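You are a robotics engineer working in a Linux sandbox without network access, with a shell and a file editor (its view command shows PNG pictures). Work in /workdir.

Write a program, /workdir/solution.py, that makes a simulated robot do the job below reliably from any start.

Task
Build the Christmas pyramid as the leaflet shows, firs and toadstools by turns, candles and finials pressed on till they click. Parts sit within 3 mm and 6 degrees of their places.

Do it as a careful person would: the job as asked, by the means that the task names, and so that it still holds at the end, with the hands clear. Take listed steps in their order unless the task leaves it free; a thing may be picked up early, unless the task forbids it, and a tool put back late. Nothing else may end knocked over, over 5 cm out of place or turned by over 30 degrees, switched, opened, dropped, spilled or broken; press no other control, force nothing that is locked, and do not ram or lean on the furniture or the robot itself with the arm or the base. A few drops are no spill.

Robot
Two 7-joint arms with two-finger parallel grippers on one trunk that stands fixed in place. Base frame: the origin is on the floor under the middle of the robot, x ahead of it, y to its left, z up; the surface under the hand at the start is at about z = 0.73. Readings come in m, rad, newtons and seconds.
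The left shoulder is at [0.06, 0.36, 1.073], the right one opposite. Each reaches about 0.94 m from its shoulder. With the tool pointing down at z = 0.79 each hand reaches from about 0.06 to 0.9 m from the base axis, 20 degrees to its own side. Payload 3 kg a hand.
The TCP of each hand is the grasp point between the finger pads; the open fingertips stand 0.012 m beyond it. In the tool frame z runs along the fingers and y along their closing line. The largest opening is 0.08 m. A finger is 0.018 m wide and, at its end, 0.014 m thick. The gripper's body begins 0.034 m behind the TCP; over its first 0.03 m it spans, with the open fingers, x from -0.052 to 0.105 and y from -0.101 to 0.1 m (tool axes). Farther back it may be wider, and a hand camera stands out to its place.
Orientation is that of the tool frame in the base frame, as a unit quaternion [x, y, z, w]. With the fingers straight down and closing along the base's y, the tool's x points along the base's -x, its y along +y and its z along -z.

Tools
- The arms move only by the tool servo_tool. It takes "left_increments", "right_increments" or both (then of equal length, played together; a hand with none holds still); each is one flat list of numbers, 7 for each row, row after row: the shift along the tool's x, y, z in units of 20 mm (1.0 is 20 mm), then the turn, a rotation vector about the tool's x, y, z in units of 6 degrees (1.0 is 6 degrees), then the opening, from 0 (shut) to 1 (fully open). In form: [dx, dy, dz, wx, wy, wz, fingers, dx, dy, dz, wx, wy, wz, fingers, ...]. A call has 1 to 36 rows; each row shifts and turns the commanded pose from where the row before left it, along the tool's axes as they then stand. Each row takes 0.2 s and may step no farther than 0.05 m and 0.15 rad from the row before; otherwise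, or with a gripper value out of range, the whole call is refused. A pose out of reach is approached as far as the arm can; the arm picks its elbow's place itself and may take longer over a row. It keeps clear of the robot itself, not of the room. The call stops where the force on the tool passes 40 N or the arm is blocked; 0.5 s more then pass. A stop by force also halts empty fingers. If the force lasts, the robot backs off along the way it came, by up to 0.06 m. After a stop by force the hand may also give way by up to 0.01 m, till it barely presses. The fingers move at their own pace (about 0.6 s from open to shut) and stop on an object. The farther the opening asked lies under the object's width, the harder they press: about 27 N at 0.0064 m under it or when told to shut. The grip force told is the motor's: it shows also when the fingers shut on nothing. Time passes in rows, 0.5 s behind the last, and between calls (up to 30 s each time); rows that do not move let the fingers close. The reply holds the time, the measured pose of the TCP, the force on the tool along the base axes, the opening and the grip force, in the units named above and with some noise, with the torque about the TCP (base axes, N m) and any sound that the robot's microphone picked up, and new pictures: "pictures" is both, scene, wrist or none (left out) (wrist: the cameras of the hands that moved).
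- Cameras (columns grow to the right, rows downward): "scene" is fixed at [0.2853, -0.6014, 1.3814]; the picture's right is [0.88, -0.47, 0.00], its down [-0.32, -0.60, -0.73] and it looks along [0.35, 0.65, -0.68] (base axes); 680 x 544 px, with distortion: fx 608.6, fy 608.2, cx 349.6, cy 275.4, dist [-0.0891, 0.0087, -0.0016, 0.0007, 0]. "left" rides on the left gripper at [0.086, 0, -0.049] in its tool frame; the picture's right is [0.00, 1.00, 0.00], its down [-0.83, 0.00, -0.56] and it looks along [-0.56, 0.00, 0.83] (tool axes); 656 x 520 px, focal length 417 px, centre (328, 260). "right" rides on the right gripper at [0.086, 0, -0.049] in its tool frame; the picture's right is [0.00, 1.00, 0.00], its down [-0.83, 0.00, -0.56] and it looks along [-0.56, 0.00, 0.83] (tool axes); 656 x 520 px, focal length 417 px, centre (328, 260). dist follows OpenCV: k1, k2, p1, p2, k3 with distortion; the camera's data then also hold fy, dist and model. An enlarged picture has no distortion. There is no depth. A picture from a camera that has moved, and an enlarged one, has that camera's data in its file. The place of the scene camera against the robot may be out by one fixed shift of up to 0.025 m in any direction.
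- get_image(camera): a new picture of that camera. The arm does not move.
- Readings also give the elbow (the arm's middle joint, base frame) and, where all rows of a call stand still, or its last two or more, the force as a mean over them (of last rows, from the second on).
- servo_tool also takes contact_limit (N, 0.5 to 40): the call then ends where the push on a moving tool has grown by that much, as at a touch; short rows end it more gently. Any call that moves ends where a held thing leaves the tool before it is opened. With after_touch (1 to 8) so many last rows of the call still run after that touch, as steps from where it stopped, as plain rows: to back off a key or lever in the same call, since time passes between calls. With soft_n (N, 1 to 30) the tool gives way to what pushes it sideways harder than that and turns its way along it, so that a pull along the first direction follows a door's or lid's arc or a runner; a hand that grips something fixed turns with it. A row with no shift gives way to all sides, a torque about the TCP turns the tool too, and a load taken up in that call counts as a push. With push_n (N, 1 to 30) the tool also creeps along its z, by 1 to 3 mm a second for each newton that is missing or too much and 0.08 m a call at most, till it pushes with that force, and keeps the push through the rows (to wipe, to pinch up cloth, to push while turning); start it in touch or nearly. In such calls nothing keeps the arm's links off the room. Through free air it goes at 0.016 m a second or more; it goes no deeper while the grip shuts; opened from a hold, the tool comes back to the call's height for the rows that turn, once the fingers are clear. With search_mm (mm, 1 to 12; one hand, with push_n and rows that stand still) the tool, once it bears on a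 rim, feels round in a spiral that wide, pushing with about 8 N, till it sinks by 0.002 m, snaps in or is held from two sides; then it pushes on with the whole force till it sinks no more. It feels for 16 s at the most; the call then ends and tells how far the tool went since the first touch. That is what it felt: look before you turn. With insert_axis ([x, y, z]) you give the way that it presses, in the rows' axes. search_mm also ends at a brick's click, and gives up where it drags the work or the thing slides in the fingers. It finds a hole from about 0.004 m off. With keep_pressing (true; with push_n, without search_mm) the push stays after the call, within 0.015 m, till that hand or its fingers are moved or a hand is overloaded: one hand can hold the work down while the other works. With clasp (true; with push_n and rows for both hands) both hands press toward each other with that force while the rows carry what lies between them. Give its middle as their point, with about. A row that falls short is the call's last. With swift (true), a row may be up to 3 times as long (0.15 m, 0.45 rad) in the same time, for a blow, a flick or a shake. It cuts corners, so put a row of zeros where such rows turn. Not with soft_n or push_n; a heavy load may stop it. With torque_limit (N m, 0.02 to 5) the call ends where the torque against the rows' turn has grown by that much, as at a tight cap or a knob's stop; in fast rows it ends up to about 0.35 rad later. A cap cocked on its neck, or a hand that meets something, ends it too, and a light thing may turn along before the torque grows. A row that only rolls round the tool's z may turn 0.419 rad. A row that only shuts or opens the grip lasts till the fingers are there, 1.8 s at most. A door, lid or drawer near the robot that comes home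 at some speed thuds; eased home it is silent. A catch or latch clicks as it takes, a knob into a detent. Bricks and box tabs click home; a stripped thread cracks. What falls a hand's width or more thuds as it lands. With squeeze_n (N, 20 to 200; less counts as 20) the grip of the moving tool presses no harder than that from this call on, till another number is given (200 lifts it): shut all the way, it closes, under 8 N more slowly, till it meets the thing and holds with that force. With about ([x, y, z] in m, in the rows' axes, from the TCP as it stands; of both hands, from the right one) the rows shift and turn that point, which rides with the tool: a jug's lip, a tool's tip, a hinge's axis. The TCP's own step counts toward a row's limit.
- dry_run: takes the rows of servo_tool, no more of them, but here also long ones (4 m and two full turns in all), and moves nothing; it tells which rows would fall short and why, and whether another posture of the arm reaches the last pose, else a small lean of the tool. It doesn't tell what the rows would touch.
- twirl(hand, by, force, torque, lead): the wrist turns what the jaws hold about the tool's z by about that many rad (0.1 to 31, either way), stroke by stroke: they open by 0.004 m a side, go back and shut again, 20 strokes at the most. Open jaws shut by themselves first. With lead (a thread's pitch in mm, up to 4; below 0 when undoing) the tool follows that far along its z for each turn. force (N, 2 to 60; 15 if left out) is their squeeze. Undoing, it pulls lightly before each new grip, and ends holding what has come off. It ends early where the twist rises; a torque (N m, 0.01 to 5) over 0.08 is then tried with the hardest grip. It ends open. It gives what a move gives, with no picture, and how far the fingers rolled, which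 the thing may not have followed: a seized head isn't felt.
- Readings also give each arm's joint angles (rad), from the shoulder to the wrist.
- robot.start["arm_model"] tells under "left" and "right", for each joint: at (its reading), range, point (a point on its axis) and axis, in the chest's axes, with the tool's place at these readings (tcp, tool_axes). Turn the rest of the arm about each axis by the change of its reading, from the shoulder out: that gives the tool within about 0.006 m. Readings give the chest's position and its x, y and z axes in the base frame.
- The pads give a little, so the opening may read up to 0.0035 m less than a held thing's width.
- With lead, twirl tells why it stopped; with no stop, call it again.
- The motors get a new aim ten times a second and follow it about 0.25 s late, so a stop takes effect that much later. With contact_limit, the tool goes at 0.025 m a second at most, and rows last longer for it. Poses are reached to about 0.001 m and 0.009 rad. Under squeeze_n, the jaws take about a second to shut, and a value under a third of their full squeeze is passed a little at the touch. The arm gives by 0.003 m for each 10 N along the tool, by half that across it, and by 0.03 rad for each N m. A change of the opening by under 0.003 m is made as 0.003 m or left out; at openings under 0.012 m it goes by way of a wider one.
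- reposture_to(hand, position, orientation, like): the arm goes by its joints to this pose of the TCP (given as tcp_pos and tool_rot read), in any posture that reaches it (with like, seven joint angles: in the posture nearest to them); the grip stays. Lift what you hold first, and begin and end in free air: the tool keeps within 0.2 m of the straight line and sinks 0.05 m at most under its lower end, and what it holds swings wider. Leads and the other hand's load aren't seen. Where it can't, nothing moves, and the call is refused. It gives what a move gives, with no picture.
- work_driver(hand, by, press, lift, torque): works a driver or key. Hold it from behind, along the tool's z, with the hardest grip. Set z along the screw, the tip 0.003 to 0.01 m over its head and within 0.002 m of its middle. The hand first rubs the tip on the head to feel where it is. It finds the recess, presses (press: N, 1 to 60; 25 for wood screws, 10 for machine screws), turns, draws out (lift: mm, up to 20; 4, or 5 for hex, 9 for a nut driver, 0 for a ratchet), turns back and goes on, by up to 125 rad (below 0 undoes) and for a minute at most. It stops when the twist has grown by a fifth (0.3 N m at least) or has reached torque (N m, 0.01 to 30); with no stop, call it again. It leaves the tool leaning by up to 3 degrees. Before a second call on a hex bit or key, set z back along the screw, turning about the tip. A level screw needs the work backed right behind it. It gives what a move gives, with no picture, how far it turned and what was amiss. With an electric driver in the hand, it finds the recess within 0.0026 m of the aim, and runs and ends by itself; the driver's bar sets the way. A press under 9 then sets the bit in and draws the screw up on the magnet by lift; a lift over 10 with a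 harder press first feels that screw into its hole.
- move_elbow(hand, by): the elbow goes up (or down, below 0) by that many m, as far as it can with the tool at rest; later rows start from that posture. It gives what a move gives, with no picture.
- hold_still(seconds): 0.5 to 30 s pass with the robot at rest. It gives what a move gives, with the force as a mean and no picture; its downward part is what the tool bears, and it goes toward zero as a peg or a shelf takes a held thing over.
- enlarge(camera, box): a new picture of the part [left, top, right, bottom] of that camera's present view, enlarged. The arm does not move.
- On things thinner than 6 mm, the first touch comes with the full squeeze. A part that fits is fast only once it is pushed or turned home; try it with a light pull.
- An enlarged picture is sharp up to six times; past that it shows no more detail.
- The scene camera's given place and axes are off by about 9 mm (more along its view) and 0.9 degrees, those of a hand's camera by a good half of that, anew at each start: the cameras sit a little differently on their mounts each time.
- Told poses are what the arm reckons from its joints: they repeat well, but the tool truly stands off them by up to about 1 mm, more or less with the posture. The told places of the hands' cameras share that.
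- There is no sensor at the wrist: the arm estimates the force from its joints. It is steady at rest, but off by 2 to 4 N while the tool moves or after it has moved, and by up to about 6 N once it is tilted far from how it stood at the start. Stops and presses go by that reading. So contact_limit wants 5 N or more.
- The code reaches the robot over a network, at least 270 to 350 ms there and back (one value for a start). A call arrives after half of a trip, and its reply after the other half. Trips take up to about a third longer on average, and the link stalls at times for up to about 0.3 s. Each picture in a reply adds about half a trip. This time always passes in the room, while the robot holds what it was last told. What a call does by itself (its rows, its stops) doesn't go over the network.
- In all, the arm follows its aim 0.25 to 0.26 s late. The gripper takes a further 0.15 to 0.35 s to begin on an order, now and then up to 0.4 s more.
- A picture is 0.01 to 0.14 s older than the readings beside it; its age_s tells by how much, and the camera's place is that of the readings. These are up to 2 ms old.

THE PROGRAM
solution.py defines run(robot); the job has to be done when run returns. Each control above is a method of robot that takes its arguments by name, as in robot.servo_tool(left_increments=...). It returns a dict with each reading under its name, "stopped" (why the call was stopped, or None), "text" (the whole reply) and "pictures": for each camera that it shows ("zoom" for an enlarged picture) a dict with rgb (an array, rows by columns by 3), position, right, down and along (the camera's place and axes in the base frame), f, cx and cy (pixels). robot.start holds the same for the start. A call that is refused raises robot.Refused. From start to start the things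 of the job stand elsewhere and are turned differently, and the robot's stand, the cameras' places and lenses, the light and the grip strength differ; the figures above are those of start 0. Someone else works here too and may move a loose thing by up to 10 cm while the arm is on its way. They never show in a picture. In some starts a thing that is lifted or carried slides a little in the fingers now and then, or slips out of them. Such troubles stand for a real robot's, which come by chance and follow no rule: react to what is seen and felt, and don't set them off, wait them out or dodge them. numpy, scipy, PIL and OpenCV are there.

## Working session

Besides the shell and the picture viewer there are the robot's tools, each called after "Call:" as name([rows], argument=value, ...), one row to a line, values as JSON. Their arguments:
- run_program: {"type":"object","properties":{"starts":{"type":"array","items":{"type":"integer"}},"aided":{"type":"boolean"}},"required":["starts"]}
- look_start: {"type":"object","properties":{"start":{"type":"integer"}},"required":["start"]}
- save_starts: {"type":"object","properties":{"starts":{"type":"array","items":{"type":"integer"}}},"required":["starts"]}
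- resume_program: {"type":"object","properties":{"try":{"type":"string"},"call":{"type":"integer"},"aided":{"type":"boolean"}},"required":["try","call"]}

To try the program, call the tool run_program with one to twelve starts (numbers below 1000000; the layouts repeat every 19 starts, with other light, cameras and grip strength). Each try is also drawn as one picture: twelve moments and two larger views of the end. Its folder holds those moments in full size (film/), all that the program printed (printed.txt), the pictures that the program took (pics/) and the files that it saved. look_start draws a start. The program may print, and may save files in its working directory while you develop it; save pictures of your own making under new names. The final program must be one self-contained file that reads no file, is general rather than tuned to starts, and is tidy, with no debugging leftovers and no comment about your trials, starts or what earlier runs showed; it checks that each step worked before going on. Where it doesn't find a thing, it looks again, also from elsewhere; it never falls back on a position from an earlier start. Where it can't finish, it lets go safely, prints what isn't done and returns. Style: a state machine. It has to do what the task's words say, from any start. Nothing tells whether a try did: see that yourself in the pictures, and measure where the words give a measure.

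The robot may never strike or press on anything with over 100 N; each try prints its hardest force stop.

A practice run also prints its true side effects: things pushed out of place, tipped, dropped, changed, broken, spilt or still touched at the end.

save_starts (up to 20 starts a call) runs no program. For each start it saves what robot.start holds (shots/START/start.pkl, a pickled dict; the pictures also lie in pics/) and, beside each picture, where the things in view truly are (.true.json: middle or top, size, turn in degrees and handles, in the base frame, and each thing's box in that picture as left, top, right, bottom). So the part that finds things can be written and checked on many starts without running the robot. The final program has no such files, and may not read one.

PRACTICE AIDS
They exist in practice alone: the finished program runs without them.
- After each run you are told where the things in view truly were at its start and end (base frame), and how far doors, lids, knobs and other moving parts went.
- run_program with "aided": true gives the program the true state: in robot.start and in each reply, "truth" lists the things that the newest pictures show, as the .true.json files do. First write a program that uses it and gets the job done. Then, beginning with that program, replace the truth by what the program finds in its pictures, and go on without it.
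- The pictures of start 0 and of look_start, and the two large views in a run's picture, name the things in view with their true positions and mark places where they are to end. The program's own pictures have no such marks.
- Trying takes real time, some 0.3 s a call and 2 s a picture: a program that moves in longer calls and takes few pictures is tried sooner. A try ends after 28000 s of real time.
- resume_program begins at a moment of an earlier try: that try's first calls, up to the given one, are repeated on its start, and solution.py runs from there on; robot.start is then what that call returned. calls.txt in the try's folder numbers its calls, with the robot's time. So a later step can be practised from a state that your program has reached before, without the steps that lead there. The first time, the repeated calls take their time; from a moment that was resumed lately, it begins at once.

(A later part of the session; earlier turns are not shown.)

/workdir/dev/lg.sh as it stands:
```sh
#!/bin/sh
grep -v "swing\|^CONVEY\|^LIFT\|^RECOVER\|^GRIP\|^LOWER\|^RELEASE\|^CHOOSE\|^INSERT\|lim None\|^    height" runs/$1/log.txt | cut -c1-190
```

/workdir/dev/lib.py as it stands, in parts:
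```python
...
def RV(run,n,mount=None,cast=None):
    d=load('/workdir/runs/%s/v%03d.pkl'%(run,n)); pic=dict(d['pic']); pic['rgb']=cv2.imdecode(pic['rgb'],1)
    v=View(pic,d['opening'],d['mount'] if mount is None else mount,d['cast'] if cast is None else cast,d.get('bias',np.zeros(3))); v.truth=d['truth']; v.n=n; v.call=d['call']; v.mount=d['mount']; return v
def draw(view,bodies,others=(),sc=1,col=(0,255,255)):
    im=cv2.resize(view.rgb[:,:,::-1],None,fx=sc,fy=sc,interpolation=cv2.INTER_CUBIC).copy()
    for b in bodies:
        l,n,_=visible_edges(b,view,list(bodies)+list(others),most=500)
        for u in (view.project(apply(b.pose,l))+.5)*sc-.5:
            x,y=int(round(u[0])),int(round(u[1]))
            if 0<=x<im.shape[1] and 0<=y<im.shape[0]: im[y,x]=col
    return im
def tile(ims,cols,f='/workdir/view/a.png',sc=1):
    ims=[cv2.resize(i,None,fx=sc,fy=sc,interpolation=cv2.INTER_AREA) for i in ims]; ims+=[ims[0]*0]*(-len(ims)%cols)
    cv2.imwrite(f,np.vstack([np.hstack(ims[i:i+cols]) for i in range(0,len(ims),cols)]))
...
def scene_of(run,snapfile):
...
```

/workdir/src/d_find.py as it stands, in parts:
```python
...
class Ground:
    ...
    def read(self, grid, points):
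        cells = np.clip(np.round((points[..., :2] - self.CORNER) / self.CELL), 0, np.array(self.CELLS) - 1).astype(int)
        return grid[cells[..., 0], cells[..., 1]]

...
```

Call:
run_program(starts=[199,196,202,203,204,205,206,207,208,209,210,211], aided=true)

```text
start 199: the program did not end by itself; ended at 47 s after 22 calls; force stops 0; side effects: none; picture: runs/022_start199/film.png
truly, at the start (base frame, m): pyramid foot middle [0.717, 0.103, 0.752], turned -88.0 degrees; pyramid turntable middle [0.767, 0.374, 0.829], turned -90.0 degrees; little fir middle [0.648, 0.501, 0.758], turned -122.0 degrees; toadstool middle [0.67, 0.335, 0.761], turned -90.0 degrees; little fir middle [0.67, 0.385, 0.768], turned -90.0 degrees; toadstool middle [0.619, 0.197, 0.743], turned 11.0 degrees; cross beam middle [0.605, 0.36, 0.754], turned -90.0 degrees; turned pillar middle [0.659, -0.057, 0.814], turned -87.0 degrees; turned pillar middle [0.594, -0.06, 0.814], turned -87.0 degrees; vane wheel middle [0.759, -0.161, 0.774], turned -87.0 degrees; red finial middle [0.599, -0.16, 0.749], turned 119.0 degrees; red finial middle [0.58, -0.335, 0.739], turned -120.0 degrees; pyramid candle middle [0.643, -0.113, 0.775], turned -87.0 degrees; pyramid candle middle [0.646, -0.157, 0.775], turned -87.0 degrees; pyramid candle middle [0.649, -0.2, 0.775], turned -87.0 degrees; pyramid candle middle [0.651, -0.244, 0.775], turned -87.0 degrees
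truly, at the end (base frame, m): pyramid foot middle [0.717, 0.103, 0.752], turned -88.0 degrees; pyramid turntable middle [0.767, 0.374, 0.829], turned -90.0 degrees; little fir middle [0.648, 0.501, 0.758], turned -122.0 degrees; toadstool middle [0.67, 0.335, 0.761], turned -90.0 degrees; little fir middle [0.67, 0.385, 0.768], turned -90.0 degrees; toadstool middle [0.619, 0.197, 0.743], turned 11.0 degrees; cross beam middle [0.605, 0.36, 0.754], turned -90.0 degrees; turned pillar middle [0.659, -0.057, 0.814], turned -87.0 degrees; turned pillar middle [0.594, -0.06, 0.814], turned -87.0 degrees; vane wheel middle [0.759, -0.161, 0.774], turned -87.0 degrees; red finial middle [0.599, -0.16, 0.749], turned 119.0 degrees; red finial middle [0.58, -0.335, 0.739], turned -120.0 degrees; pyramid candle middle [0.643, -0.113, 0.775], turned -87.0 degrees; pyramid candle middle [0.646, -0.157, 0.775], turned -87.0 degrees; pyramid candle middle [0.649, -0.2, 0.775], turned -87.0 degrees; pyramid candle middle [0.651, -0.244, 0.775], turned -87.0 degrees

start 196: the simulator could not run this start; take another

start 202: the simulator could not run this start; take another

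start 203: the simulator could not run this start; take another

start 204: the program ran to its end; ended at 715 s after 261 calls; force stops 0; side effects: none; picture: runs/022_start204/film.png
truly, at the start (base frame, m): pyramid foot middle [0.74, 0.155, 0.752], turned -90.0 degrees; pyramid turntable middle [0.792, 0.342, 0.829], turned -45.0 degrees; little fir middle [0.743, 0.593, 0.739], turned -14.0 degrees; toadstool middle [0.67, 0.385, 0.761], turned -90.0 degrees; little fir middle [0.674, 0.495, 0.768], turned 136.0 degrees; toadstool middle [0.652, 0.299, 0.761], turned -149.0 degrees; cross beam middle [0.605, 0.41, 0.754], turned -90.0 degrees; turned pillar middle [0.667, -0.02, 0.814], turned -92.0 degrees; turned pillar middle [0.602, -0.018, 0.814], turned -92.0 degrees; vane wheel middle [0.757, -0.132, 0.774], turned -92.0 degrees; red finial middle [0.584, -0.102, 0.749], turned 138.0 degrees; red finial middle [0.594, -0.285, 0.739], turned -132.0 degrees; pyramid candle middle [0.647, -0.074, 0.775], turned -92.0 degrees; pyramid candle middle [0.645, -0.118, 0.775], turned -92.0 degrees; pyramid candle middle [0.644, -0.162, 0.775], turned -92.0 degrees; pyramid candle middle [0.643, -0.206, 0.775], turned -92.0 degrees
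truly, at the end (base frame, m): pyramid foot middle [0.639, 0.133, 0.752], turned 172.0 degrees; pyramid turntable middle [0.639, 0.133, 0.843], turned 119.0 degrees; little fir middle [0.648, 0.166, 0.81], turned -139.0 degrees; toadstool middle [0.672, 0.124, 0.804], turned 165.0 degrees; little fir middle [0.629, 0.1, 0.81], turned -57.0 degrees; toadstool middle [0.605, 0.142, 0.803], turned -27.0 degrees; cross beam middle [0.639, 0.134, 0.884], turned -8.0 degrees; turned pillar middle [0.711, 0.124, 0.828], turned -92.0 degrees; turned pillar middle [0.567, 0.143, 0.828], turned -62.0 degrees; vane wheel middle [0.638, 0.133, 0.94], turned -77.0 degrees; red finial middle [0.567, 0.143, 0.902], turned -135.0 degrees; red finial middle [0.711, 0.124, 0.902], turned -80.0 degrees; pyramid candle middle [0.7, 0.18, 0.791], turned -90.0 degrees; pyramid candle middle [0.593, 0.194, 0.791], turned -89.0 degrees; pyramid candle middle [0.685, 0.073, 0.791], turned -33.0 degrees; pyramid candle middle [0.578, 0.087, 0.791], turned -78.0 degrees
The pyramid is built.
sim 714 real 1755 cpu 193 calls 261 views 94

start 205: the program ran to its end; ended at 983 s after 347 calls; force stops 0; side effects: none; picture: runs/022_start205/film.png
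truly, at the start (base frame, m): pyramid foot middle [0.753, 0.07, 0.752], turned -6.0 degrees; pyramid turntable middle [0.793, 0.28, 0.829], turned -56.0 degrees; little fir middle [0.653, 0.397, 0.768], turned -129.0 degrees; toadstool middle [0.627, 0.255, 0.761], turned -86.0 degrees; little fir middle [0.661, 0.339, 0.768], turned -91.0 degrees; toadstool middle [0.597, 0.178, 0.743], turned -13.0 degrees; cross beam middle [0.803, 0.388, 0.746], turned 177.0 degrees; turned pillar middle [0.666, -0.107, 0.814], turned -89.0 degrees; turned pillar middle [0.601, -0.109, 0.814], turned -89.0 degrees; vane wheel middle [0.762, -0.215, 0.774], turned -89.0 degrees; red finial middle [0.538, -0.199, 0.739], turned 117.0 degrees; pyramid candle middle [0.648, -0.163, 0.775], turned -89.0 degrees; pyramid candle middle [0.649, -0.207, 0.775], turned -89.0 degrees; pyramid candle middle [0.651, -0.251, 0.775], turned -89.0 degrees; pyramid candle middle [0.652, -0.295, 0.775], turned -89.0 degrees; coffee cup middle [0.557, -0.982, 0.825], turned 178.0 degrees
truly, at the end (base frame, m): pyramid foot middle [0.64, 0.033, 0.752], turned -10.0 degrees; pyramid turntable middle [0.639, 0.032, 0.843], turned -16.0 degrees; little fir middle [0.622, 0.063, 0.81], turned -73.0 degrees; toadstool middle [0.608, 0.016, 0.803], turned 105.0 degrees; little fir middle [0.656, 0.002, 0.81], turned -50.0 degrees; toadstool middle [0.67, 0.049, 0.804], turned -86.0 degrees; cross beam middle [0.639, 0.033, 0.884], turned 170.0 degrees; turned pillar middle [0.569, 0.045, 0.828], turned -74.0 degrees; turned pillar middle [0.711, 0.02, 0.828], turned -74.0 degrees; vane wheel middle [0.762, -0.215, 0.774], turned -89.0 degrees; red finial middle [0.54, 0.132, 0.739], turned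 -83.0 degrees; red finial middle [0.63, -0.41, 0.739], turned -135.0 degrees; pyramid candle middle [0.595, 0.095, 0.791], turned -60.0 degrees; pyramid candle middle [0.702, 0.077, 0.791], turned -149.0 degrees; pyramid candle middle [0.684, -0.03, 0.791], turned -29.0 degrees; pyramid candle middle [0.577, -0.012, 0.791], turned -74.0 degrees
aim: the right arm was stopped: stopped in row 4 (right hand): the force on the tool changed by as much as was asked; the commanded pose now lies on the row's line, as far along as the tool got
choose: no way is free to move the finial
choose: no way is free to move the finial
choose: no way is free to move the finial
choose: no way is free to move the finial
choose: no way is free to move the finial
choose: no way is free to move the finial
choose: no way is free to move the finial
choose: no way is free to move the finial
choose: no way is free to move the finial
choose: no way is free to move the finial
choose: no way is free to move the finial
choose: no way is free to move the finial
choose: no way is free to move the finial
choose: no way is free to move the finial
choose: no way is free to move the finial
choose: no way is free to move the finial
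Not done: 2 finial, 1 vane wheel
sim 982 real 2192 cpu 279 calls 347 views 139

start 206: the program ran to its end; ended at 765 s after 260 calls; force stops 0; side effects: none; picture: runs/022_start206/film.png
truly, at the start (base frame, m): pyramid foot middle [0.811, 0.041, 0.752], turned -95.0 degrees; pyramid turntable middle [0.843, 0.312, 0.829], turned 61.0 degrees; little fir middle [0.784, 0.459, 0.758], turned 108.0 degrees; toadstool middle [0.716, 0.274, 0.761], turned -86.0 degrees; little fir middle [0.685, 0.398, 0.768], turned 30.0 degrees; toadstool middle [0.763, 0.196, 0.761], turned 162.0 degrees; cross beam middle [0.667, 0.268, 0.754], turned -90.0 degrees; turned pillar middle [0.719, -0.121, 0.814], turned -93.0 degrees; turned pillar middle [0.654, -0.118, 0.814], turned -93.0 degrees; vane wheel middle [0.807, -0.235, 0.774], turned -93.0 degrees; red finial middle [0.6, -0.169, 0.739], turned 116.0 degrees; red finial middle [0.633, -0.297, 0.749], turned -91.0 degrees; pyramid candle middle [0.697, -0.175, 0.775], turned -93.0 degrees; pyramid candle middle [0.695, -0.219, 0.775], turned -93.0 degrees; pyramid candle middle [0.693, -0.263, 0.775], turned -93.0 degrees; pyramid candle middle [0.691, -0.307, 0.775], turned -93.0 degrees
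truly, at the end (base frame, m): pyramid foot middle [0.69, 0.031, 0.752], turned 170.0 degrees; pyramid turntable middle [0.69, 0.03, 0.843], turned 161.0 degrees; little fir middle [0.659, 0.015, 0.81], turned -151.0 degrees; toadstool middle [0.676, 0.062, 0.803], turned 3.0 degrees; little fir middle [0.722, 0.045, 0.81], turned 13.0 degrees; toadstool middle [0.705, -0.001, 0.804], turned 8.0 degrees; cross beam middle [0.691, 0.031, 0.884], turned 170.0 degrees; turned pillar middle [0.619, 0.043, 0.829], turned -93.0 degrees; turned pillar middle [0.761, 0.018, 0.829], turned -78.0 degrees; vane wheel middle [0.69, 0.03, 0.94], turned -77.0 degrees; red finial middle [0.761, 0.018, 0.902], turned 170.0 degrees; red finial middle [0.619, 0.043, 0.902], turned -129.0 degrees; pyramid candle middle [0.647, 0.093, 0.791], turned -63.0 degrees; pyramid candle middle [0.753, 0.074, 0.791], turned -153.0 degrees; pyramid candle middle [0.734, -0.032, 0.791], turned -18.0 degrees; pyramid candle middle [0.628, -0.013, 0.791], turned -63.0 degrees
  return _methods._mean(a, axis=axis, dtype=dtype,
  ret = ret.dtype.type(ret / rcount)
check: the vane wheel is not home: 2.7 mm and 0.4 degrees off
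The pyramid is built.
sim 765 real 1787 cpu 185 calls 260 views 95

start 207: the program ran to its end; ended at 691 s after 204 calls; force stops 0; side effects: none; picture: runs/022_start207/film.png
truly, at the start (base frame, m): pyramid foot middle [0.752, -0.004, 0.752], turned -86.0 degrees; pyramid turntable middle [0.775, 0.251, 0.829], turned -25.0 degrees; little fir middle [0.738, 0.424, 0.739], turned 14.0 degrees; toadstool middle [0.655, 0.237, 0.761], turned -90.0 degrees; little fir middle [0.638, 0.299, 0.768], turned 59.0 degrees; toadstool middle [0.732, 0.126, 0.743], turned 3.0 degrees; cross beam middle [0.59, 0.263, 0.754], turned -90.0 degrees; turned pillar middle [0.694, -0.165, 0.814], turned -87.0 degrees; turned pillar middle [0.629, -0.169, 0.814], turned -87.0 degrees; vane wheel middle [0.793, -0.269, 0.774], turned -87.0 degrees; red finial middle [0.63, -0.291, 0.749], turned 108.0 degrees; red finial middle [0.596, -0.427, 0.739], turned -126.0 degrees; pyramid candle middle [0.678, -0.221, 0.775], turned -87.0 degrees; pyramid candle middle [0.681, -0.265, 0.775], turned -87.0 degrees; pyramid candle middle [0.683, -0.309, 0.775], turned -87.0 degrees; pyramid candle middle [0.686, -0.353, 0.775], turned -87.0 degrees
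truly, at the end (base frame, m): pyramid foot middle [0.641, -0.02, 0.752], turned 170.0 degrees; pyramid turntable middle [0.642, -0.017, 0.843], turned 81.0 degrees; little fir middle [0.738, 0.424, 0.739], turned 14.0 degrees; toadstool middle [0.822, -0.1, 0.743], turned 93.0 degrees; little fir middle [0.67, 0.002, 0.809], turned 87.0 degrees; toadstool middle [0.732, 0.126, 0.743], turned 3.0 degrees; cross beam middle [0.59, 0.263, 0.754], turned -90.0 degrees; turned pillar middle [0.694, -0.165, 0.814], turned -87.0 degrees; turned pillar middle [0.629, -0.169, 0.814], turned -87.0 degrees; vane wheel middle [0.793, -0.269, 0.774], turned -87.0 degrees; red finial middle [0.63, -0.291, 0.749], turned 108.0 degrees; red finial middle [0.596, -0.427, 0.739], turned -126.0 degrees; pyramid candle middle [0.678, -0.221, 0.775], turned -87.0 degrees; pyramid candle middle [0.681, -0.265, 0.775], turned -87.0 degrees; pyramid candle middle [0.683, -0.309, 0.775], turned -87.0 degrees; pyramid candle middle [0.686, -0.353, 0.775], turned -87.0 degrees
approach: the turntable is not where it was
lift: the fir has left the fingers
aim: the toadstool does not show in the fingers as expected
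choose: no way is free to move the toadstool
aim: the toadstool does not show in the fingers as expected
choose: no way is free to move the toadstool
aim: the toadstool does not show in the fingers as expected
choose: no way is free to move the toadstool
aim: the toadstool does not show in the fingers as expected
choose: no way is free to move the toadstool
aim: the toadstool does not come to rest over its place
aim: the toadstool does not come to rest over its place
choose: no way is free to move the toadstool
choose: no way is free to move the toadstool
choose: no way is free to move the toadstool
choose: no way is free to move the toadstool
choose: no way is free to move the toadstool
choose: no way is free to move the toadstool
choose: no way is free to move the toadstool
choose: no way is free to move the toadstool
choose: no way is free to move the toadstool
Not done: 1 fir, 2 toadstool, 2 pillar, 4 candle, 1 beam, 2 finial, 1 vane wheel
sim 691 real 1786 cpu 291 calls 204 views 94

start 208: the program ran to its end; ended at 1048 s after 388 calls; force stops 0; side effects: none; picture: runs/022_start208/film.png
truly, at the start (base frame, m): pyramid foot middle [0.713, 0.109, 0.752], turned 172.0 degrees; pyramid turntable middle [0.755, 0.355, 0.829], turned -145.0 degrees; little fir middle [0.694, 0.52, 0.739], turned -175.0 degrees; toadstool middle [0.62, 0.335, 0.761], turned -90.0 degrees; little fir middle [0.62, 0.385, 0.768], turned -90.0 degrees; toadstool middle [0.62, 0.285, 0.761], turned -90.0 degrees; cross beam middle [0.543, 0.302, 0.753], turned 71.0 degrees; turned pillar middle [0.61, -0.065, 0.814], turned -90.0 degrees; turned pillar middle [0.545, -0.065, 0.814], turned -90.0 degrees; vane wheel middle [0.703, -0.175, 0.774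], turned -90.0 degrees; red finial middle [0.53, -0.12, 0.749], turned 178.0 degrees; red finial middle [0.563, -0.306, 0.739], turned 155.0 degrees; pyramid candle middle [0.591, -0.12, 0.775], turned -90.0 degrees; pyramid candle middle [0.591, -0.164, 0.775], turned -90.0 degrees; pyramid candle middle [0.591, -0.208, 0.775], turned -90.0 degrees; pyramid candle middle [0.591, -0.252, 0.775], turned -90.0 degrees
truly, at the end (base frame, m): pyramid foot middle [0.589, 0.09, 0.752], turned 170.0 degrees; pyramid turntable middle [0.589, 0.09, 0.843], turned 95.0 degrees; little fir middle [0.562, 0.113, 0.81], turned 78.0 degrees; toadstool middle [0.611, 0.117, 0.804], turned -91.0 degrees; little fir middle [0.616, 0.068, 0.81], turned 179.0 degrees; toadstool middle [0.567, 0.064, 0.803], turned 60.0 degrees; cross beam middle [0.589, 0.091, 0.884], turned -10.0 degrees; turned pillar middle [0.518, 0.103, 0.829], turned -91.0 degrees; turned pillar middle [0.66, 0.078, 0.829], turned -90.0 degrees; vane wheel middle [0.59, 0.09, 0.941], turned -76.0 degrees; red finial middle [0.518, 0.103, 0.902], turned 151.0 degrees; red finial middle [0.66, 0.078, 0.902], turned -71.0 degrees; pyramid candle middle [0.544, 0.153, 0.791], turned -90.0 degrees; pyramid candle middle [0.651, 0.135, 0.791], turned -119.0 degrees; pyramid candle middle [0.526, 0.046, 0.791], turned -121.0 degrees; pyramid candle middle [0.633, 0.028, 0.791], turned -16.0 degrees
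approach: the beam lies 7 mm and 7 degrees off
choose: no way is free to move the candle
choose: no way is free to move the fir
choose: no way is free to move the fir
choose: no way is free to move the fir
choose: no way is free to move the fir
choose: no way is free to move the fir
choose: no way is free to move the fir
choose: no way is free to move the fir
choose: no way is free to move the fir
choose: no way is free to move the fir
choose: no way is free to move the fir
choose: no way is free to move the fir
choose: no way is free to move the fir
choose: no way is free to move the fir
choose: no way is free to move the fir
choose: no way is free to move the fir
Not done: 1 fir, 2 candle
sim 1048 real 2130 cpu 298 calls 388 views 150

start 209: the simulator could not run this start; take another

start 210: the simulator could not run this start; take another

start 211: the program ran to its end; ended at 739 s after 252 calls; force stops 0; side effects: none; picture: runs/022_start211/film.png
truly, at the start (base frame, m): pyramid foot middle [0.778, 0.012, 0.752], turned -16.0 degrees; pyramid turntable middle [0.793, 0.246, 0.829], turned -1.0 degrees; little fir middle [0.705, 0.442, 0.739], turned -2.0 degrees; toadstool middle [0.67, 0.235, 0.761], turned -90.0 degrees; little fir middle [0.67, 0.285, 0.768], turned -90.0 degrees; toadstool middle [0.629, 0.124, 0.743], turned -2.0 degrees; cross beam middle [0.605, 0.26, 0.754], turned -90.0 degrees; turned pillar middle [0.682, -0.172, 0.814], turned -89.0 degrees; turned pillar middle [0.617, -0.173, 0.814], turned -89.0 degrees; vane wheel middle [0.777, -0.281, 0.774], turned -89.0 degrees; red finial middle [0.615, -0.25, 0.751], turned -89.0 degrees; red finial middle [0.61, -0.371, 0.749],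 turned -45.0 degrees; pyramid candle middle [0.664, -0.228, 0.775], turned -89.0 degrees; pyramid candle middle [0.664, -0.272, 0.775], turned -89.0 degrees; pyramid candle middle [0.665, -0.316, 0.775], turned -89.0 degrees; pyramid candle middle [0.666, -0.36, 0.775], turned -89.0 degrees
truly, at the end (base frame, m): pyramid foot middle [0.639, -0.028, 0.752], turned -10.0 degrees; pyramid turntable middle [0.639, -0.029, 0.843], turned 72.0 degrees; little fir middle [0.67, -0.013, 0.81], turned -161.0 degrees; toadstool middle [0.654, -0.06, 0.803], turned 149.0 degrees; little fir middle [0.608, -0.045, 0.81], turned 44.0 degrees; toadstool middle [0.623, 0.002, 0.803], turned -31.0 degrees; cross beam middle [0.64, -0.028, 0.884], turned 170.0 degrees; turned pillar middle [0.711, -0.041, 0.828], turned -74.0 degrees; turned pillar middle [0.568, -0.016, 0.828], turned -90.0 degrees; vane wheel middle [0.639, -0.029, 0.94], turned -74.0 degrees; red finial middle [0.568, -0.016, 0.902], turned 30.0 degrees; red finial middle [0.711, -0.041, 0.902], turned -59.0 degrees; pyramid candle middle [0.595, 0.034, 0.791], turned -60.0 degrees; pyramid candle middle [0.702, 0.016, 0.791], turned -165.0 degrees; pyramid candle middle [0.577, -0.073, 0.791], turned -120.0 degrees; pyramid candle middle [0.683, -0.091, 0.791], turned -15.0 degrees
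The pyramid is built.
sim 739 real 1739 cpu 180 calls 252 views 91
```

```bash
cd /workdir && cat runs/022_start199/printed.txt; tail -3 runs/022_start199/log.txt; free -m; df -h /workdir | tail -1; du -sh runs; sh dev/lg.sh 022_start205 | grep -v "confirm.*v\[.*,.*,.*" | awk '/plan beam/,0' | head -70; grep "finial" runs/022_start205/log.txt | head -8
```

```text
   #17 swing l [ 601.5  282.3 1004.4] qerr 0.04 open 79.9 
   #19 swing l [ 642.6  479.8 1041.8] qerr 0.00 open 79.9 
   #21 swing l [ 617.5  422.2 1012.7] qerr 0.04 open 79.9 
               total        used        free      shared  buff/cache   available
Mem:            3984         307        3739          13         123        3677
Swap:              0           0           0
/dev/vda        252G  5.5G   76G   7% /
4.0G	runs
  plan beam left cost 2.1 twist 0 slot tilts 15/15 low at [-45.8   0.   14.9] open 38
APPROACH t=645 call 224 view 84
    confirm beam v[85] score 0.49 moved [2.  0.1 2. ] 
   beam err [-6.5 -0.1  2. ] tilt 2/0 z0 10
   cpu 2.2
   #227 servo l rows 18 lim 8 -> z 24.8 F [-0.4, 2.4, 2.0] open 38.1  
AIM t=667 call 230 view 85
    refit v86 q 0.97 [-8.4  0.   2.4] [-0.2  1.8 -0.3] err [ 1.8 -0.5  0.7] tilt 2/2 z0 223
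    sight v86 True q 0.90 [1.3 0.8 0.1] err [ 0.6 -0.6  0.9] tilt 0/0 z0 0 tt lean [-0.1 -0.6] yaw 74
    lag [-0.  -0.   0.3] off [ 6.7 -1.7 77.8]
   #232 servo l rows 6 lim 8 -> z 221.1 F [-1.3, 0.5, 1.0] open 25.3  
    refit v87 q 0.95 [ 0.1  0.  -0. ] [ 0.1  0.  -0. ] err [ 2.1 -0.5  1. ] tilt 0/0 z0 206
    sight v87 True q 0.89 [-0.  -0.2  0. ] err [ 0.7 -0.8  1. ] tilt 0/0 z0 0 tt lean [ 0.  -0.8] yaw 74
    lag [ 0.1  0.1 -0. ] off [-4.5 -1.3 58. ]
   #233 servo l rows 7 lim 8 -> z 191.3 F [-0.6, 1.7, 1.4] open 25.3  
    refit v88 q 0.95 [ 0. -0. -0.] [-0.1 -0.   0. ] err [ 1.5 -0.   0.3] tilt 0/0 z0 176
    sight v88 True q 0.90 [-0.1  0.  -0.1] err [ 0.6 -0.8  0.9] tilt 0/0 z0 0 tt lean [ 0.1 -0.7] yaw 74
    lag [-0.  -0.2 -0.2] off [ 0.5 -0.4 28.3]
   #234 servo l rows 13 lim 8 -> z 163.0 F [-1.8, 1.8, 5.3] open 25.3  
CHECK t=685 call 236 view 89
    sight v89 True q 0.88 [ 0.2  0.  -0.1] err [ 0.8 -0.7  0.8] tilt 0/0 z0 0 tt lean [ 0.4 -0.5] yaw 74
    refit v89 q 0.96 [-0.8  0.2 -0.1] [0.1 0.2 0.3] err [ 1.9 -0.6  0.9] tilt 0/0 z0 148
   beam err [ 1.9 -0.6  0.9] tilt 0/0 z0 148
   off slot [ 0.4 -0.2  0.1]
  plan finial right cost 2.8 twist 0 slot tilts 4/90 low at [-8.5  0.  13.5] open 31
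APPROACH t=685 call 236 view 89
    confirm finial v[90] score 0.91 moved [ 0.7  0.3 -1.9] 
   finial err [ 1.4 -0.  -0.2] tilt 90/90 z0 -2
   #240 servo r rows 12 lim 8 -> z 17.4 F [0.4, 0.0, 2.9] open 31.0  
AIM t=709 call 244 view 90
    refit v91 q 0.87 [-0.4 -0.1 -0.9] [ 0.  -0.6  0.3] err [0.3 0.2 3.6] tilt 1/0 z0 209
    sight v91 True q 0.52 [-2.9 -0.7  0.4] err [-1.9 -1.7  1.2] tilt 1/0 z0 0 tt lean [ 3.1 -1.1] yaw 85
    lag [-0.2  0.  -0.4] off [-2.9  0.8 51.6]
   #246 servo r rows 8 lim 8 -> z 188.9 F [0.1, 0.7, 1.9] open 17.8  
    refit v92 q 0.81 [ 1.   0.  -0.5] [-0.   0.4 -0.1] err [ 0.3 -0.1  2.6] tilt 0/1 z0 173
    sight v92 True q 0.52 [-1.4  2.2  2. ] err [-3.3  0.6  3.2] tilt 0/0 z0 0 tt lean [ 2.7 -1.1] yaw 68
    lag [0.2 0.1 0.4] off [  5.1 -11.2  12.2]
   #247 servo r rows 4 lim 8 -> z 193.4 F [-1.8, -1.7, 1.3] open 17.8  
    refit v93 q 0.64 [-10.   -0.1   4.9] [-0.   0.6  0.8] err [-1.   4.6 11.6] tilt 1/1 z0 177
    refit v93 q 0.67 [-2.3 -0.   1.4] [ 0.  -0.7  0.1] err [-1.3  5.9 14.1] tilt 1/1 z0 177
    refit v93 q 0.65 [ 2.8  0.  -1.7] [-0.1  0.9  0.3] err [-0.9  4.4 11.1] tilt 2/1 z0 177
    sight v93 True q 0.48 [-0.7  0.7 -1.7] err [-4.1  1.4  1.6] tilt 0/0 z0 0 tt lean [ 1.3 -0.3] yaw 67
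    lag [ 0.1 -0.1 -0.7] off [-1.7  5.1 27.3]
   #248 servo r rows 4 lim 8 -> z 187.7 F [-3.0, -0.7, 0.3] open 17.8 stopped in row 4 (right hand): the force on the tool changed by as much as  
  TROUBLE the right arm was stopped: stopped in row 4 (right hand): the force on the tool changed by as much as was asked; the commanded pose now lies on the row's line, as far along as the 
  TROUBLE no way is free to move the finial
REVIEW t=724 call 249 view 94
    forgot [] missing []
  TROUBLE no way is free to move the finial
REVIEW t=742 call 256 view 97
    forgot [] missing []
  TROUBLE no way is free to move the finial
REVIEW t=758 call 262 view 100
    forgot [] missing []
  TROUBLE no way is free to move the finial
REVIEW t=774 call 268 view 103
    forgot [] missing []
  TROUBLE no way is free to move the finial
REVIEW t=789 call 274 view 106
    forgot [] missing []
  TROUBLE no way is free to move the finial
REVIEW t=805 call 280 view 109
    forgot [] missing []
  TROUBLE no way is free to move the finial
REVIEW t=822 call 286 view 112
    forgot [] missing []
  TROUBLE no way is free to move the finial
REVIEW t=837 call 292 view 115
    forgot [] missing []
  TROUBLE no way is free to move the finial
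     finial 0.88 [ 589.2 -308.8  749.9] axis [-5.9  8.1 -0.1] err [ 1.4 -0.5  0.8] tilt 91/90 z0 10
     finial 0.89 [ 528.7 -204.5  741.2] axis [ 8.9  4.5 -0.6] err [ 0.9 -0.4  1.5] tilt 93/90 z0 -2
    confirm finial v[23, 24, 25, 26, 27, 28, 29, 30, 31, 32] score 0.88 moved [ 0.  -0.1 -0.6] 
    confirm finial v[23, 24, 25, 26, 27, 28, 29, 30, 31, 32] score 0.90 moved [-0.2  0.1  0.1] 
  plan finial right cost 6.0 twist 0 spot tilts 48/45 up at [-7.6  0.  15.6] open 31
    confirm finial v[36] score 0.88 moved [-0.7  1.7 -1.7] 
   finial err [ 0.7  1.  -1.4] tilt 87/90 z0 10
   finial err [ 0.5 -0.6 -1.1] tilt 91/90 z0 -2
```

```bash
cd /workdir && export OMP_NUM_THREADS=1 OPENBLAS_NUM_THREADS=1 && cat > dev/t68.py <<'E'
exec(open('/workdir/dev/lib.py').read())
run=sys.argv[1]; sc,S=scene_of(run,sys.argv[2]); j,m,c,g,l,w,jw=S['hands'][S['hand']]; ims=[]
for n in sys.argv[3:]:
    v=RV(run,int(n)); B=list(sc.built)
    if l is not None: sc.things[l].pose=v.tool@g; B.append(sc.things[l])
    ims.append(draw(v,B))
tile(ims,3,sc=0.95)
E
python3 dev/t68.py 022_start205 s244_aim 91 92 93
```

```text
(no output)
```

View /workdir/view/a.png

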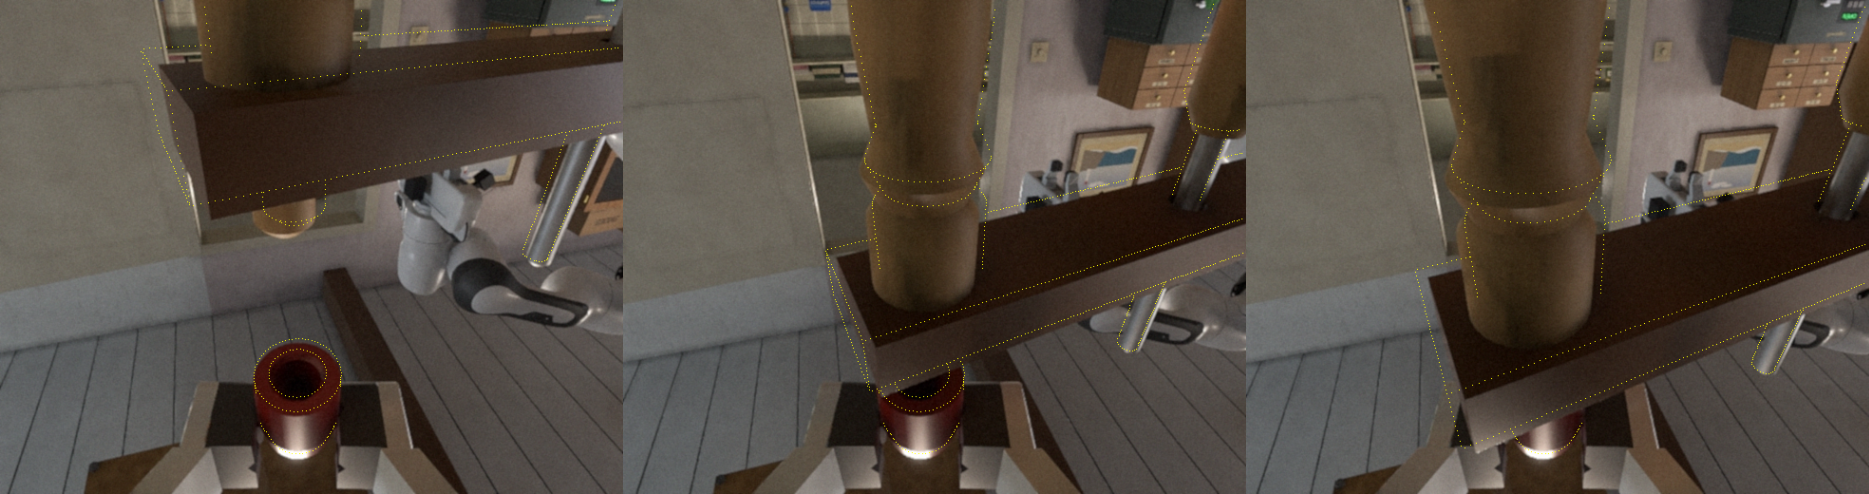

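```bash
cd /workdir && sh dev/lg.sh 022_start207 | grep -v "confirm.*v\[.*,.*,.*" | awk '/plan fir/,0' | cut -c1-150 | head -75
```

```text
  plan fir left cost 1.3 twist 0 slot tilts 30/30 low at [-1.5  0.  23.6] open 37
APPROACH t=175 call 53 view 33
    confirm fir v[34] score 0.98 moved [-1.6  0.4  0.8] 
   fir err [-1.4  0.3  0.8] tilt 0/0 z0 10
   #57 servo l rows 15 lim 8 -> z 34.2 F [0.6, -1.3, 2.6] open 37.0  
  TROUBLE the fir has left the fingers
REVIEW t=196 call 59 view 34
    forgot [] missing []
     fir 0.83 [634.3 300.2 740. ] axis [ 0.  0. 10.] err [-0.7  0.2  0. ] tilt 0/0 z0 10
   cpu 3.1
  plan fir left cost 1.3 twist 0 slot tilts 30/30 low at [-1.5  0.  23.6] open 37
APPROACH t=209 call 66 view 37
    confirm fir v[38] score 0.98 moved [-0.7  0.1  0.8] 
   fir err [-1.5  0.2  0.8] tilt 0/0 z0 10
   #69 servo l rows 15 lim 8 -> z 34.0 F [2.1, -0.3, 2.9] open 36.6  
AIM t=234 call 72 view 38
    refit v39 q 0.86 [-0.2 -0.2  0.2] [ 0.1 -0.6 -0. ] err [-1.7  0.  -0.2] tilt 1/0 z0 120
    sight v39 True q 0.88 [-1.2 -0.4 -0.3] err [-1.6  0.2  0.5] tilt 0/0 z0 0 tt lean [ 0.4 -1.4] yaw -11
    lag [ 0.   0.6 -0.4] off [ 1.3  0.5 67.2]
   #74 servo l rows 12 lim 8 -> z 87.2 F [1.8, -2.2, 3.1] open 22.2  
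    refit v40 q 0.88 [-0.  0.  0.] [ 0.1 -0.1 -0.1] err [-1.3  0.1  0.6] tilt 0/1 z0 63
    sight v40 True q 0.86 [-0.1 -0.1 -0.2] err [-1.6  0.1  0.3] tilt 0/0 z0 0 tt lean [ 0.8 -0.9] yaw -11
    lag [ 0.2  0.4 -1. ] off [-0.1 -0.2 11.3]
   #75 servo l rows 7 lim 8 -> z 74.6 F [1.9, -1.0, 3.2] open 22.2  
CHECK t=248 call 77 view 41
    sight v41 True q 0.87 [0.  0.2 0.5] err [-1.6  0.4  0.7] tilt 0/0 z0 0 tt lean [4.9 3.6] yaw -12
    refit v41 q 0.97 [ 2.5 -0.2 -0.2] [-0.3 -1.8  0.1] err [-2.1 -0.1 -0.4] tilt 2/2 z0 50
   fir err [-2.1 -0.1 -0.4] tilt 2/2 z0 50
   off slot [-0.3 -0.7 -1. ]
  plan toadstool right cost 1.7 twist 0 slot tilts 21/60 up at [-8.1  0.  28.5] open 39
APPROACH t=248 call 77 view 41
    confirm toadstool v[42] score 0.93 moved [ 0.5  0.2 -0.3] 
   toadstool err [0.7 1.4 0.1] tilt 81/81 z0 6
   #83 servo r rows 11 lim 8 -> z 32.2 F [-0.1, 0.2, 0.2] open 39.2  
AIM t=276 call 87 view 42
    refit v43 q 0.42 [-12.7   0.1 -13. ] [ -0.1 -19.9  -0.2] err [-6.1 20.7 -8.7] tilt 20/0 z0 104
    refit v43 q 0.36 [-0.2 -0.1 -0.3] [-0.2  1.6  0.5] err [-5.8 20.7 -9.1] tilt 18/0 z0 104
  TROUBLE the toadstool does not show in the fingers as expected
  TROUBLE no way is free to move the toadstool
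REVIEW t=279 call 89 view 43
    forgot [] missing []
   cpu 8.7
  plan toadstool right cost 0.2 twist 0 slot tilts 0/60 up at [-7.9 -1.3 28.6] open 26
   REFUSED reposture_to it found no way there; nothing moved
   REFUSED reposture_to it found no way there; nothing moved
AIM t=309 call 99 view 46
    refit v47 q 0.45 [-13.    0.2 -13.2] [  0.1 -19.3   0. ] err [-10.   20.   -8.1] tilt 19/0 z0 104
    refit v47 q 0.54 [  2.4   0.2 -12.5] [  0.8 -11.7  -1.6] err [-15.8  30.9   3.2] tilt 31/0 z0 104
    refit v47 q 0.45 [-0.2  0.1 -0.3] [ 0.7 -0.3  0.1] err [-16.2  31.1   3.4] tilt 31/0 z0 104
  TROUBLE the toadstool does not show in the fingers as expected
  TROUBLE no way is free to move the toadstool
REVIEW t=312 call 101 view 47
    forgot [] missing []
   cpu 8.8
  plan toadstool right cost 0.2 twist 0 slot tilts 10/60 up at [-7.9 -1.3 28.6] open 26
   REFUSED reposture_to it found no way there; nothing moved
AIM t=347 call 110 view 50
    refit v51 q 0.36 [-12.8   0.4 -13.2] [  0.1 -19.7  -0.1] err [-9.8 19.2 -8.3] tilt 20/0 z0 103
    refit v51 q 0.36 [ 0.3 -0.3  0.5] [-0.7  3.9  1.8] err [-8.3 18.2 -9.2] tilt 16/0 z0 103
  TROUBLE the toadstool does not show in the fingers as expected
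  TROUBLE no way is free to move the toadstool
REVIEW t=350 call 112 view 51
    forgot [] missing []
   cpu 7.4
  plan toadstool right cost 0.2 twist 0 slot tilts 10/60 up at [-7.9 -1.3 28.6] open 26
   REFUSED reposture_to it found no way there; nothing moved
AIM t=384 call 121 view 54
    refit v55 q 0.17 [-12.    0.1 -11.9] [  0.  -19.6  -0. ] err [-9.1 18.2 -8.8] tilt 20/0 z0 103
    refit v55 q 0.77 [14.9 -0.3 10. ] [-0.   9.6 -1.1] err [-1.5  1.2 -2.5] tilt 10/0 z0 103
    sight v55 True q 0.91 [-1.5 -0.3 -1.6] err [-1.7 -0.  -1.6] tilt 0/0 z0 0 tt lean [5.9 5.2] yaw -12
    lag [-0.3 -0.   0.3] off [-2.7  3.2 51.1]
   #123 servo r rows 10 lim 8 -> z 87.5 F [-0.2, -3.2, -3.1] open 25.9  
    refit v56 q 0.72 [ 0.2 -0.1 -0. ] [ 0.5 -2.2  1.4] err [-1.7  1.3 -2.1] tilt 3/10 z0 60
    refit v56 q 0.80 [ 0.3 -0.1 -0.2] [ 0.1  0.  -0.4] err [-1.7  1.4 -1.7] tilt 3/10 z0 60
    sight v56 True q 0.91 [ 0.3 -0.2 -0. ] err [-1.4 -0.2 -1.6] tilt 0/0 z0 0 tt lean [6.2 4.8] yaw -12
```

```bash
cd /workdir && grep -n "^  plan\|TROUBLE\|forgot\|^INSPECT\|^SEARCH\|^TAMP" runs/022_start208/log.txt | cut -c1-140 | head -40
```

```text
35:  plan foot left cost 0.1 twist 0 spot tilts 0/0 low at [ 0.  0. 38.] open 28
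62:  plan turntable left cost 0.1 twist 0 slot tilts 0/0 low at [  0.   0. 157.] open 18
101:  plan fir left cost 1.2 twist 0 slot tilts 30/30 low at [-1.5  0.  23.6] open 37
140:  plan toadstool left cost 0.9 twist 0 slot tilts 30/30 low at [-4.5  0.  29.6] open 39
179:  plan turntable left cost 2.6 twist -90 spot tilts 2/2 low at [  0.   0. 157.] open 18
197:  plan fir left cost 2.7 twist 0 slot tilts 22/75 up at [-8.4  0.  21.8] open 37
236:  plan toadstool left cost 1.8 twist 0 slot tilts 30/30 low at [-4.5  0.  29.6] open 39
277:  plan pillar left cost 0.2 twist 0 slot tilts 0/0 low at [  0.   0. 120.] open 31
319:  plan pillar left cost 0.1 twist 0 slot tilts 0/0 low at [  0.   0. 120.] open 31
358:  plan candle left cost 0.2 twist 0 slot tilts 15/15 low at [-0.8  0.  55.9] open 26
423:  plan candle left cost 0.3 twist 0 slot tilts 15/15 low at [-0.8  0.  55.9] open 26
470:  plan candle right cost 0.3 twist 0 slot tilts 15/15 low at [-0.8  0.  55.9] open 26
535:  plan candle right cost 0.4 twist 0 slot tilts 15/15 low at [-0.8  0.  55.9] open 26
579:  plan beam left cost 0.3 twist 0 slot tilts 15/15 up at [-45.8   0.   14.9] open 38
585:  TROUBLE the beam lies 7 mm and 7 degrees off
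588:  plan beam left cost 0.3 twist 0 slot tilts 8/15 low at [-45.8   0.   14.9] open 38
632:  plan finial right cost 2.7 twist 0 slot tilts 1/90 up at [-8.5  0.  13.5] open 31
679:  plan finial right cost 3.7 twist 0 slot tilts 11/90 low at [-8.5  0.  13.5] open 31
725:  plan vane wheel right cost 0.2 twist 0 slot tilts 0/0 low at [ 0.  0. 39.] open 32
768:INSPECT t=730 call 255 view 93
783:    forgot ['candle'] missing []
787:  TROUBLE no way is free to move the candle
803:    forgot ['candle', 'fir', 'candle'] missing ['candle', 'fir']
806:SEARCH t=767 call 268 view 98
837:    forgot [] missing []
843:  TROUBLE no way is free to move the fir
858:    forgot [] missing []
863:  TROUBLE no way is free to move the fir
879:    forgot [] missing []
884:  TROUBLE no way is free to move the fir
900:    forgot [] missing []
905:  TROUBLE no way is free to move the fir
921:    forgot [] missing []
926:  TROUBLE no way is free to move the fir
942:    forgot [] missing []
947:  TROUBLE no way is free to move the fir
963:    forgot ['candle'] missing ['candle']
968:  TROUBLE no way is free to move the fir
983:    forgot [] missing []
989:  TROUBLE no way is free to move the fir
```

```bash
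cd /workdir && export OMP_NUM_THREADS=1 OPENBLAS_NUM_THREADS=1 && sed -n '768,842p' runs/022_start208/log.txt | grep -v swing | cut -c1-150; grep -n "toadstool" runs/022_start207/log.txt | head -8 | cut -c1-150;  python3 dev/t68.py 022_start207 s087_aim 42 43 55
```

```text
INSPECT t=730 call 255 view 93
   #256 servo r rows 1 lim None -> z 275.9 F [0.5, -0.4, -1.3] open 79.7  
    confirm foot v[94, 95] score 0.49 moved [0.9 0.4 1.2] 
    confirm fir v[94, 95] score 0.90 moved [-0.6 -1.  -0.4] 
    confirm toadstool v[94, 95] score 0.68 moved [ 1.2 -2.4  0.7] 
    confirm fir v[94, 95] score 0.72 moved [0.9 0.1 1.4] 
    confirm toadstool v[94, 95] score 0.86 moved [-1.7  0.8  1.4] 
    confirm pillar v[94, 95] score 0.85 moved [-0.6 -0.6  1.1] 
    confirm candle v[94, 95] score 0.81 moved [-1.7 -1.1 -0.6] 
    confirm candle v[94, 95] score 0.71 moved [-3.4 -0.6  8.2] 
    confirm candle v[94, 95] score 0.83 moved [-1.2 -0.9  1.6] 
    confirm candle v[94, 95] score 0.87 moved [-1.4 -1.2  1.1] 
    confirm vane wheel v[94, 95] score 0.85 moved [2.2 0.3 1.1] 
    forgot ['candle'] missing []
     candle 0.68 [730.  130.1 740.6] axis [-10.    0.5  -0.7] err [ 44.1  -3.  -52.9] tilt 94/0 z0 26
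   cpu 8.5
CHOOSE t=741 call 260 view 95
  TROUBLE no way is free to move the candle
RECOVER t=741 call 260 view 95
CHOOSE t=741 call 260 view 95
REVIEW t=741 call 260 view 95
   #262 servo l rows 1 lim None -> z 370.1 F [2.3, -1.5, 1.5] open 79.9  
    confirm fir v[96, 97, 98] score 0.47 moved [-2.7 -1.  -7.6] 
    confirm fir v[96, 97, 98] score 0.15 moved [ 2.2 -0.6 -1.2] 
    confirm toadstool v[96, 97, 98] score 0.87 moved [-2.6  0.9 -0.1] 
    confirm candle v[96, 97, 98] score 0.83 moved [ 1.  -0.1  1.6] 
    confirm candle v[96, 97, 98] score 0.20 moved [ 2.4 -1.1  0.3] 
    confirm vane wheel v[96, 97, 98] score 0.69 moved [2.  0.5 0.3] 
    confirm candle v[96, 97, 98] score 0.00 moved [ 1.3 -1.3 -2.5] 
    forgot ['candle', 'fir', 'candle'] missing ['candle', 'fir']
   cpu 5.4
CHOOSE t=767 call 268 view 98
SEARCH t=767 call 268 view 98
    confirm foot v[99, 100, 101, 102, 103, 104, 105, 106, 107, 108] score 0.45 moved [-0.1 -0.8  0.5] 
    confirm turntable v[99, 100, 101, 102, 103, 104, 105, 106, 107, 108] score 0.74 moved [ 0.2 -0.2 -0.2] 
    confirm fir v[99, 100, 101, 102, 103, 104, 105, 106, 107, 108] score 0.65 moved [ 0.5 -0.6 -0.1] 
    confirm toadstool v[99, 100, 101, 102, 103, 104, 105, 106, 107, 108] score 0.63 moved [ 0.9 -0.4 -0.3] 
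    confirm pillar v[99, 100, 101, 102, 103, 104, 105, 106, 107, 108] score 0.79 moved [ 0.4 -0.5 -0.6] 
    confirm pillar v[99, 100, 101, 102, 103, 104, 105, 106, 107, 108] score 0.85 moved [0.2 0.1 0.2] 
    confirm candle v[99, 100, 101, 102, 103, 104, 105, 106, 107, 108] score 0.65 moved [-0.   1.8 -0.2] 
    confirm candle v[99, 100, 101, 102, 103, 104, 105, 106, 107, 108] score 0.53 moved [-1.3 -2.7  1.4] 
    confirm vane wheel v[99, 100, 101, 102, 103, 104, 105, 106, 107, 108] score 0.71 moved [ 2.1 -0.8  0.3] 
    confirm foot v[99, 100, 101, 102, 103, 104, 105, 106, 107, 108] score 0.47 moved [-0.  -0.2  0.5] 
    confirm turntable v[99, 100, 101, 102, 103, 104, 105, 106, 107, 108] score 0.73 moved [ 0.  -0.1 -0.2] 
    confirm fir v[99, 100, 101, 102, 103, 104, 105, 106, 107, 108] score 0.67 moved [ 0.6 -0.7 -0.2] 
    confirm toadstool v[99, 100, 101, 102, 103, 104, 105, 106, 107, 108] score 0.71 moved [ 0.9 -0.4 -0.2] 
    confirm pillar v[99, 100, 101, 102, 103, 104, 105, 106, 107, 108] score 0.80 moved [ 0.3 -0.4 -0.5] 
    confirm pillar v[99, 100, 101, 102, 103, 104, 105, 106, 107, 108] score 0.85 moved [0.2 0.1 0.2] 
    confirm candle v[99, 100, 101, 102, 103, 104, 105, 106, 107, 108] score 0.64 moved [-0.   1.8  0. ] 
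    confirm candle v[99, 100, 101, 102, 103, 104, 105, 106, 107, 108] score 0.53 moved [-1.4 -2.7  1.4] 
    confirm vane wheel v[99, 100, 101, 102, 103, 104, 105, 106, 107, 108] score 0.71 moved [ 2.2 -0.8  0.2] 
    confirm fir v[99, 100, 101, 102, 103, 104, 105, 106, 107, 108] score 0.63 moved [-0.5 -0.6  3.3] 
    forgot [] missing []
     fir 0.59 [612.6  66.  787.7] axis [-0.4 -1.2  9.9] err [-4.5 -5.3  5.5] tilt 7/0 z0 52
     candle 0.62 [646.3  34.2 757.5] axis [-2.2 -1.   9.7] err [5.6 2.8 0.5] tilt 14/0 z0 26
     candle 0.59 [662.7 125.8 760.7] axis [-2.   1.7  9.6] err [ 4.7 -3.1  3.5] tilt 15/0 z0 26
   cpu 51.0
CHOOSE t=810 call 289 view 108
23:     toadstool 0.98 [731.3 147.4 740.8] axis [ -0.  -10.    0.8] err [-0.8 -0.  -0.4] tilt 85/85 z0 -8
24:     toadstool 0.96 [654.7 238.  740. ] axis [ 0.  0. 10.] err [-0.3  1.   0.5] tilt 0/0 z0 10
78:    confirm toadstool v[27, 28, 29] score 0.89 moved [0.4 0.4 0.3] 
79:    confirm toadstool v[27, 28, 29] score 0.01 moved [ 2.2  0.3 -0.4] 
82:    forgot ['toadstool'] missing []
84:     toadstool 0.93 [661.5 220.9 749.8] axis [-7.4 -6.5  1.6] err [0.5 0.9 0.2] tilt 81/81 z0 6
147:    confirm toadstool v[35, 36, 37] score 0.83 moved [-0.2  0.3 -0. ] 
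149:    confirm toadstool v[35, 36, 37] score 0.97 moved [-0.3  0.3  0.1] 
```

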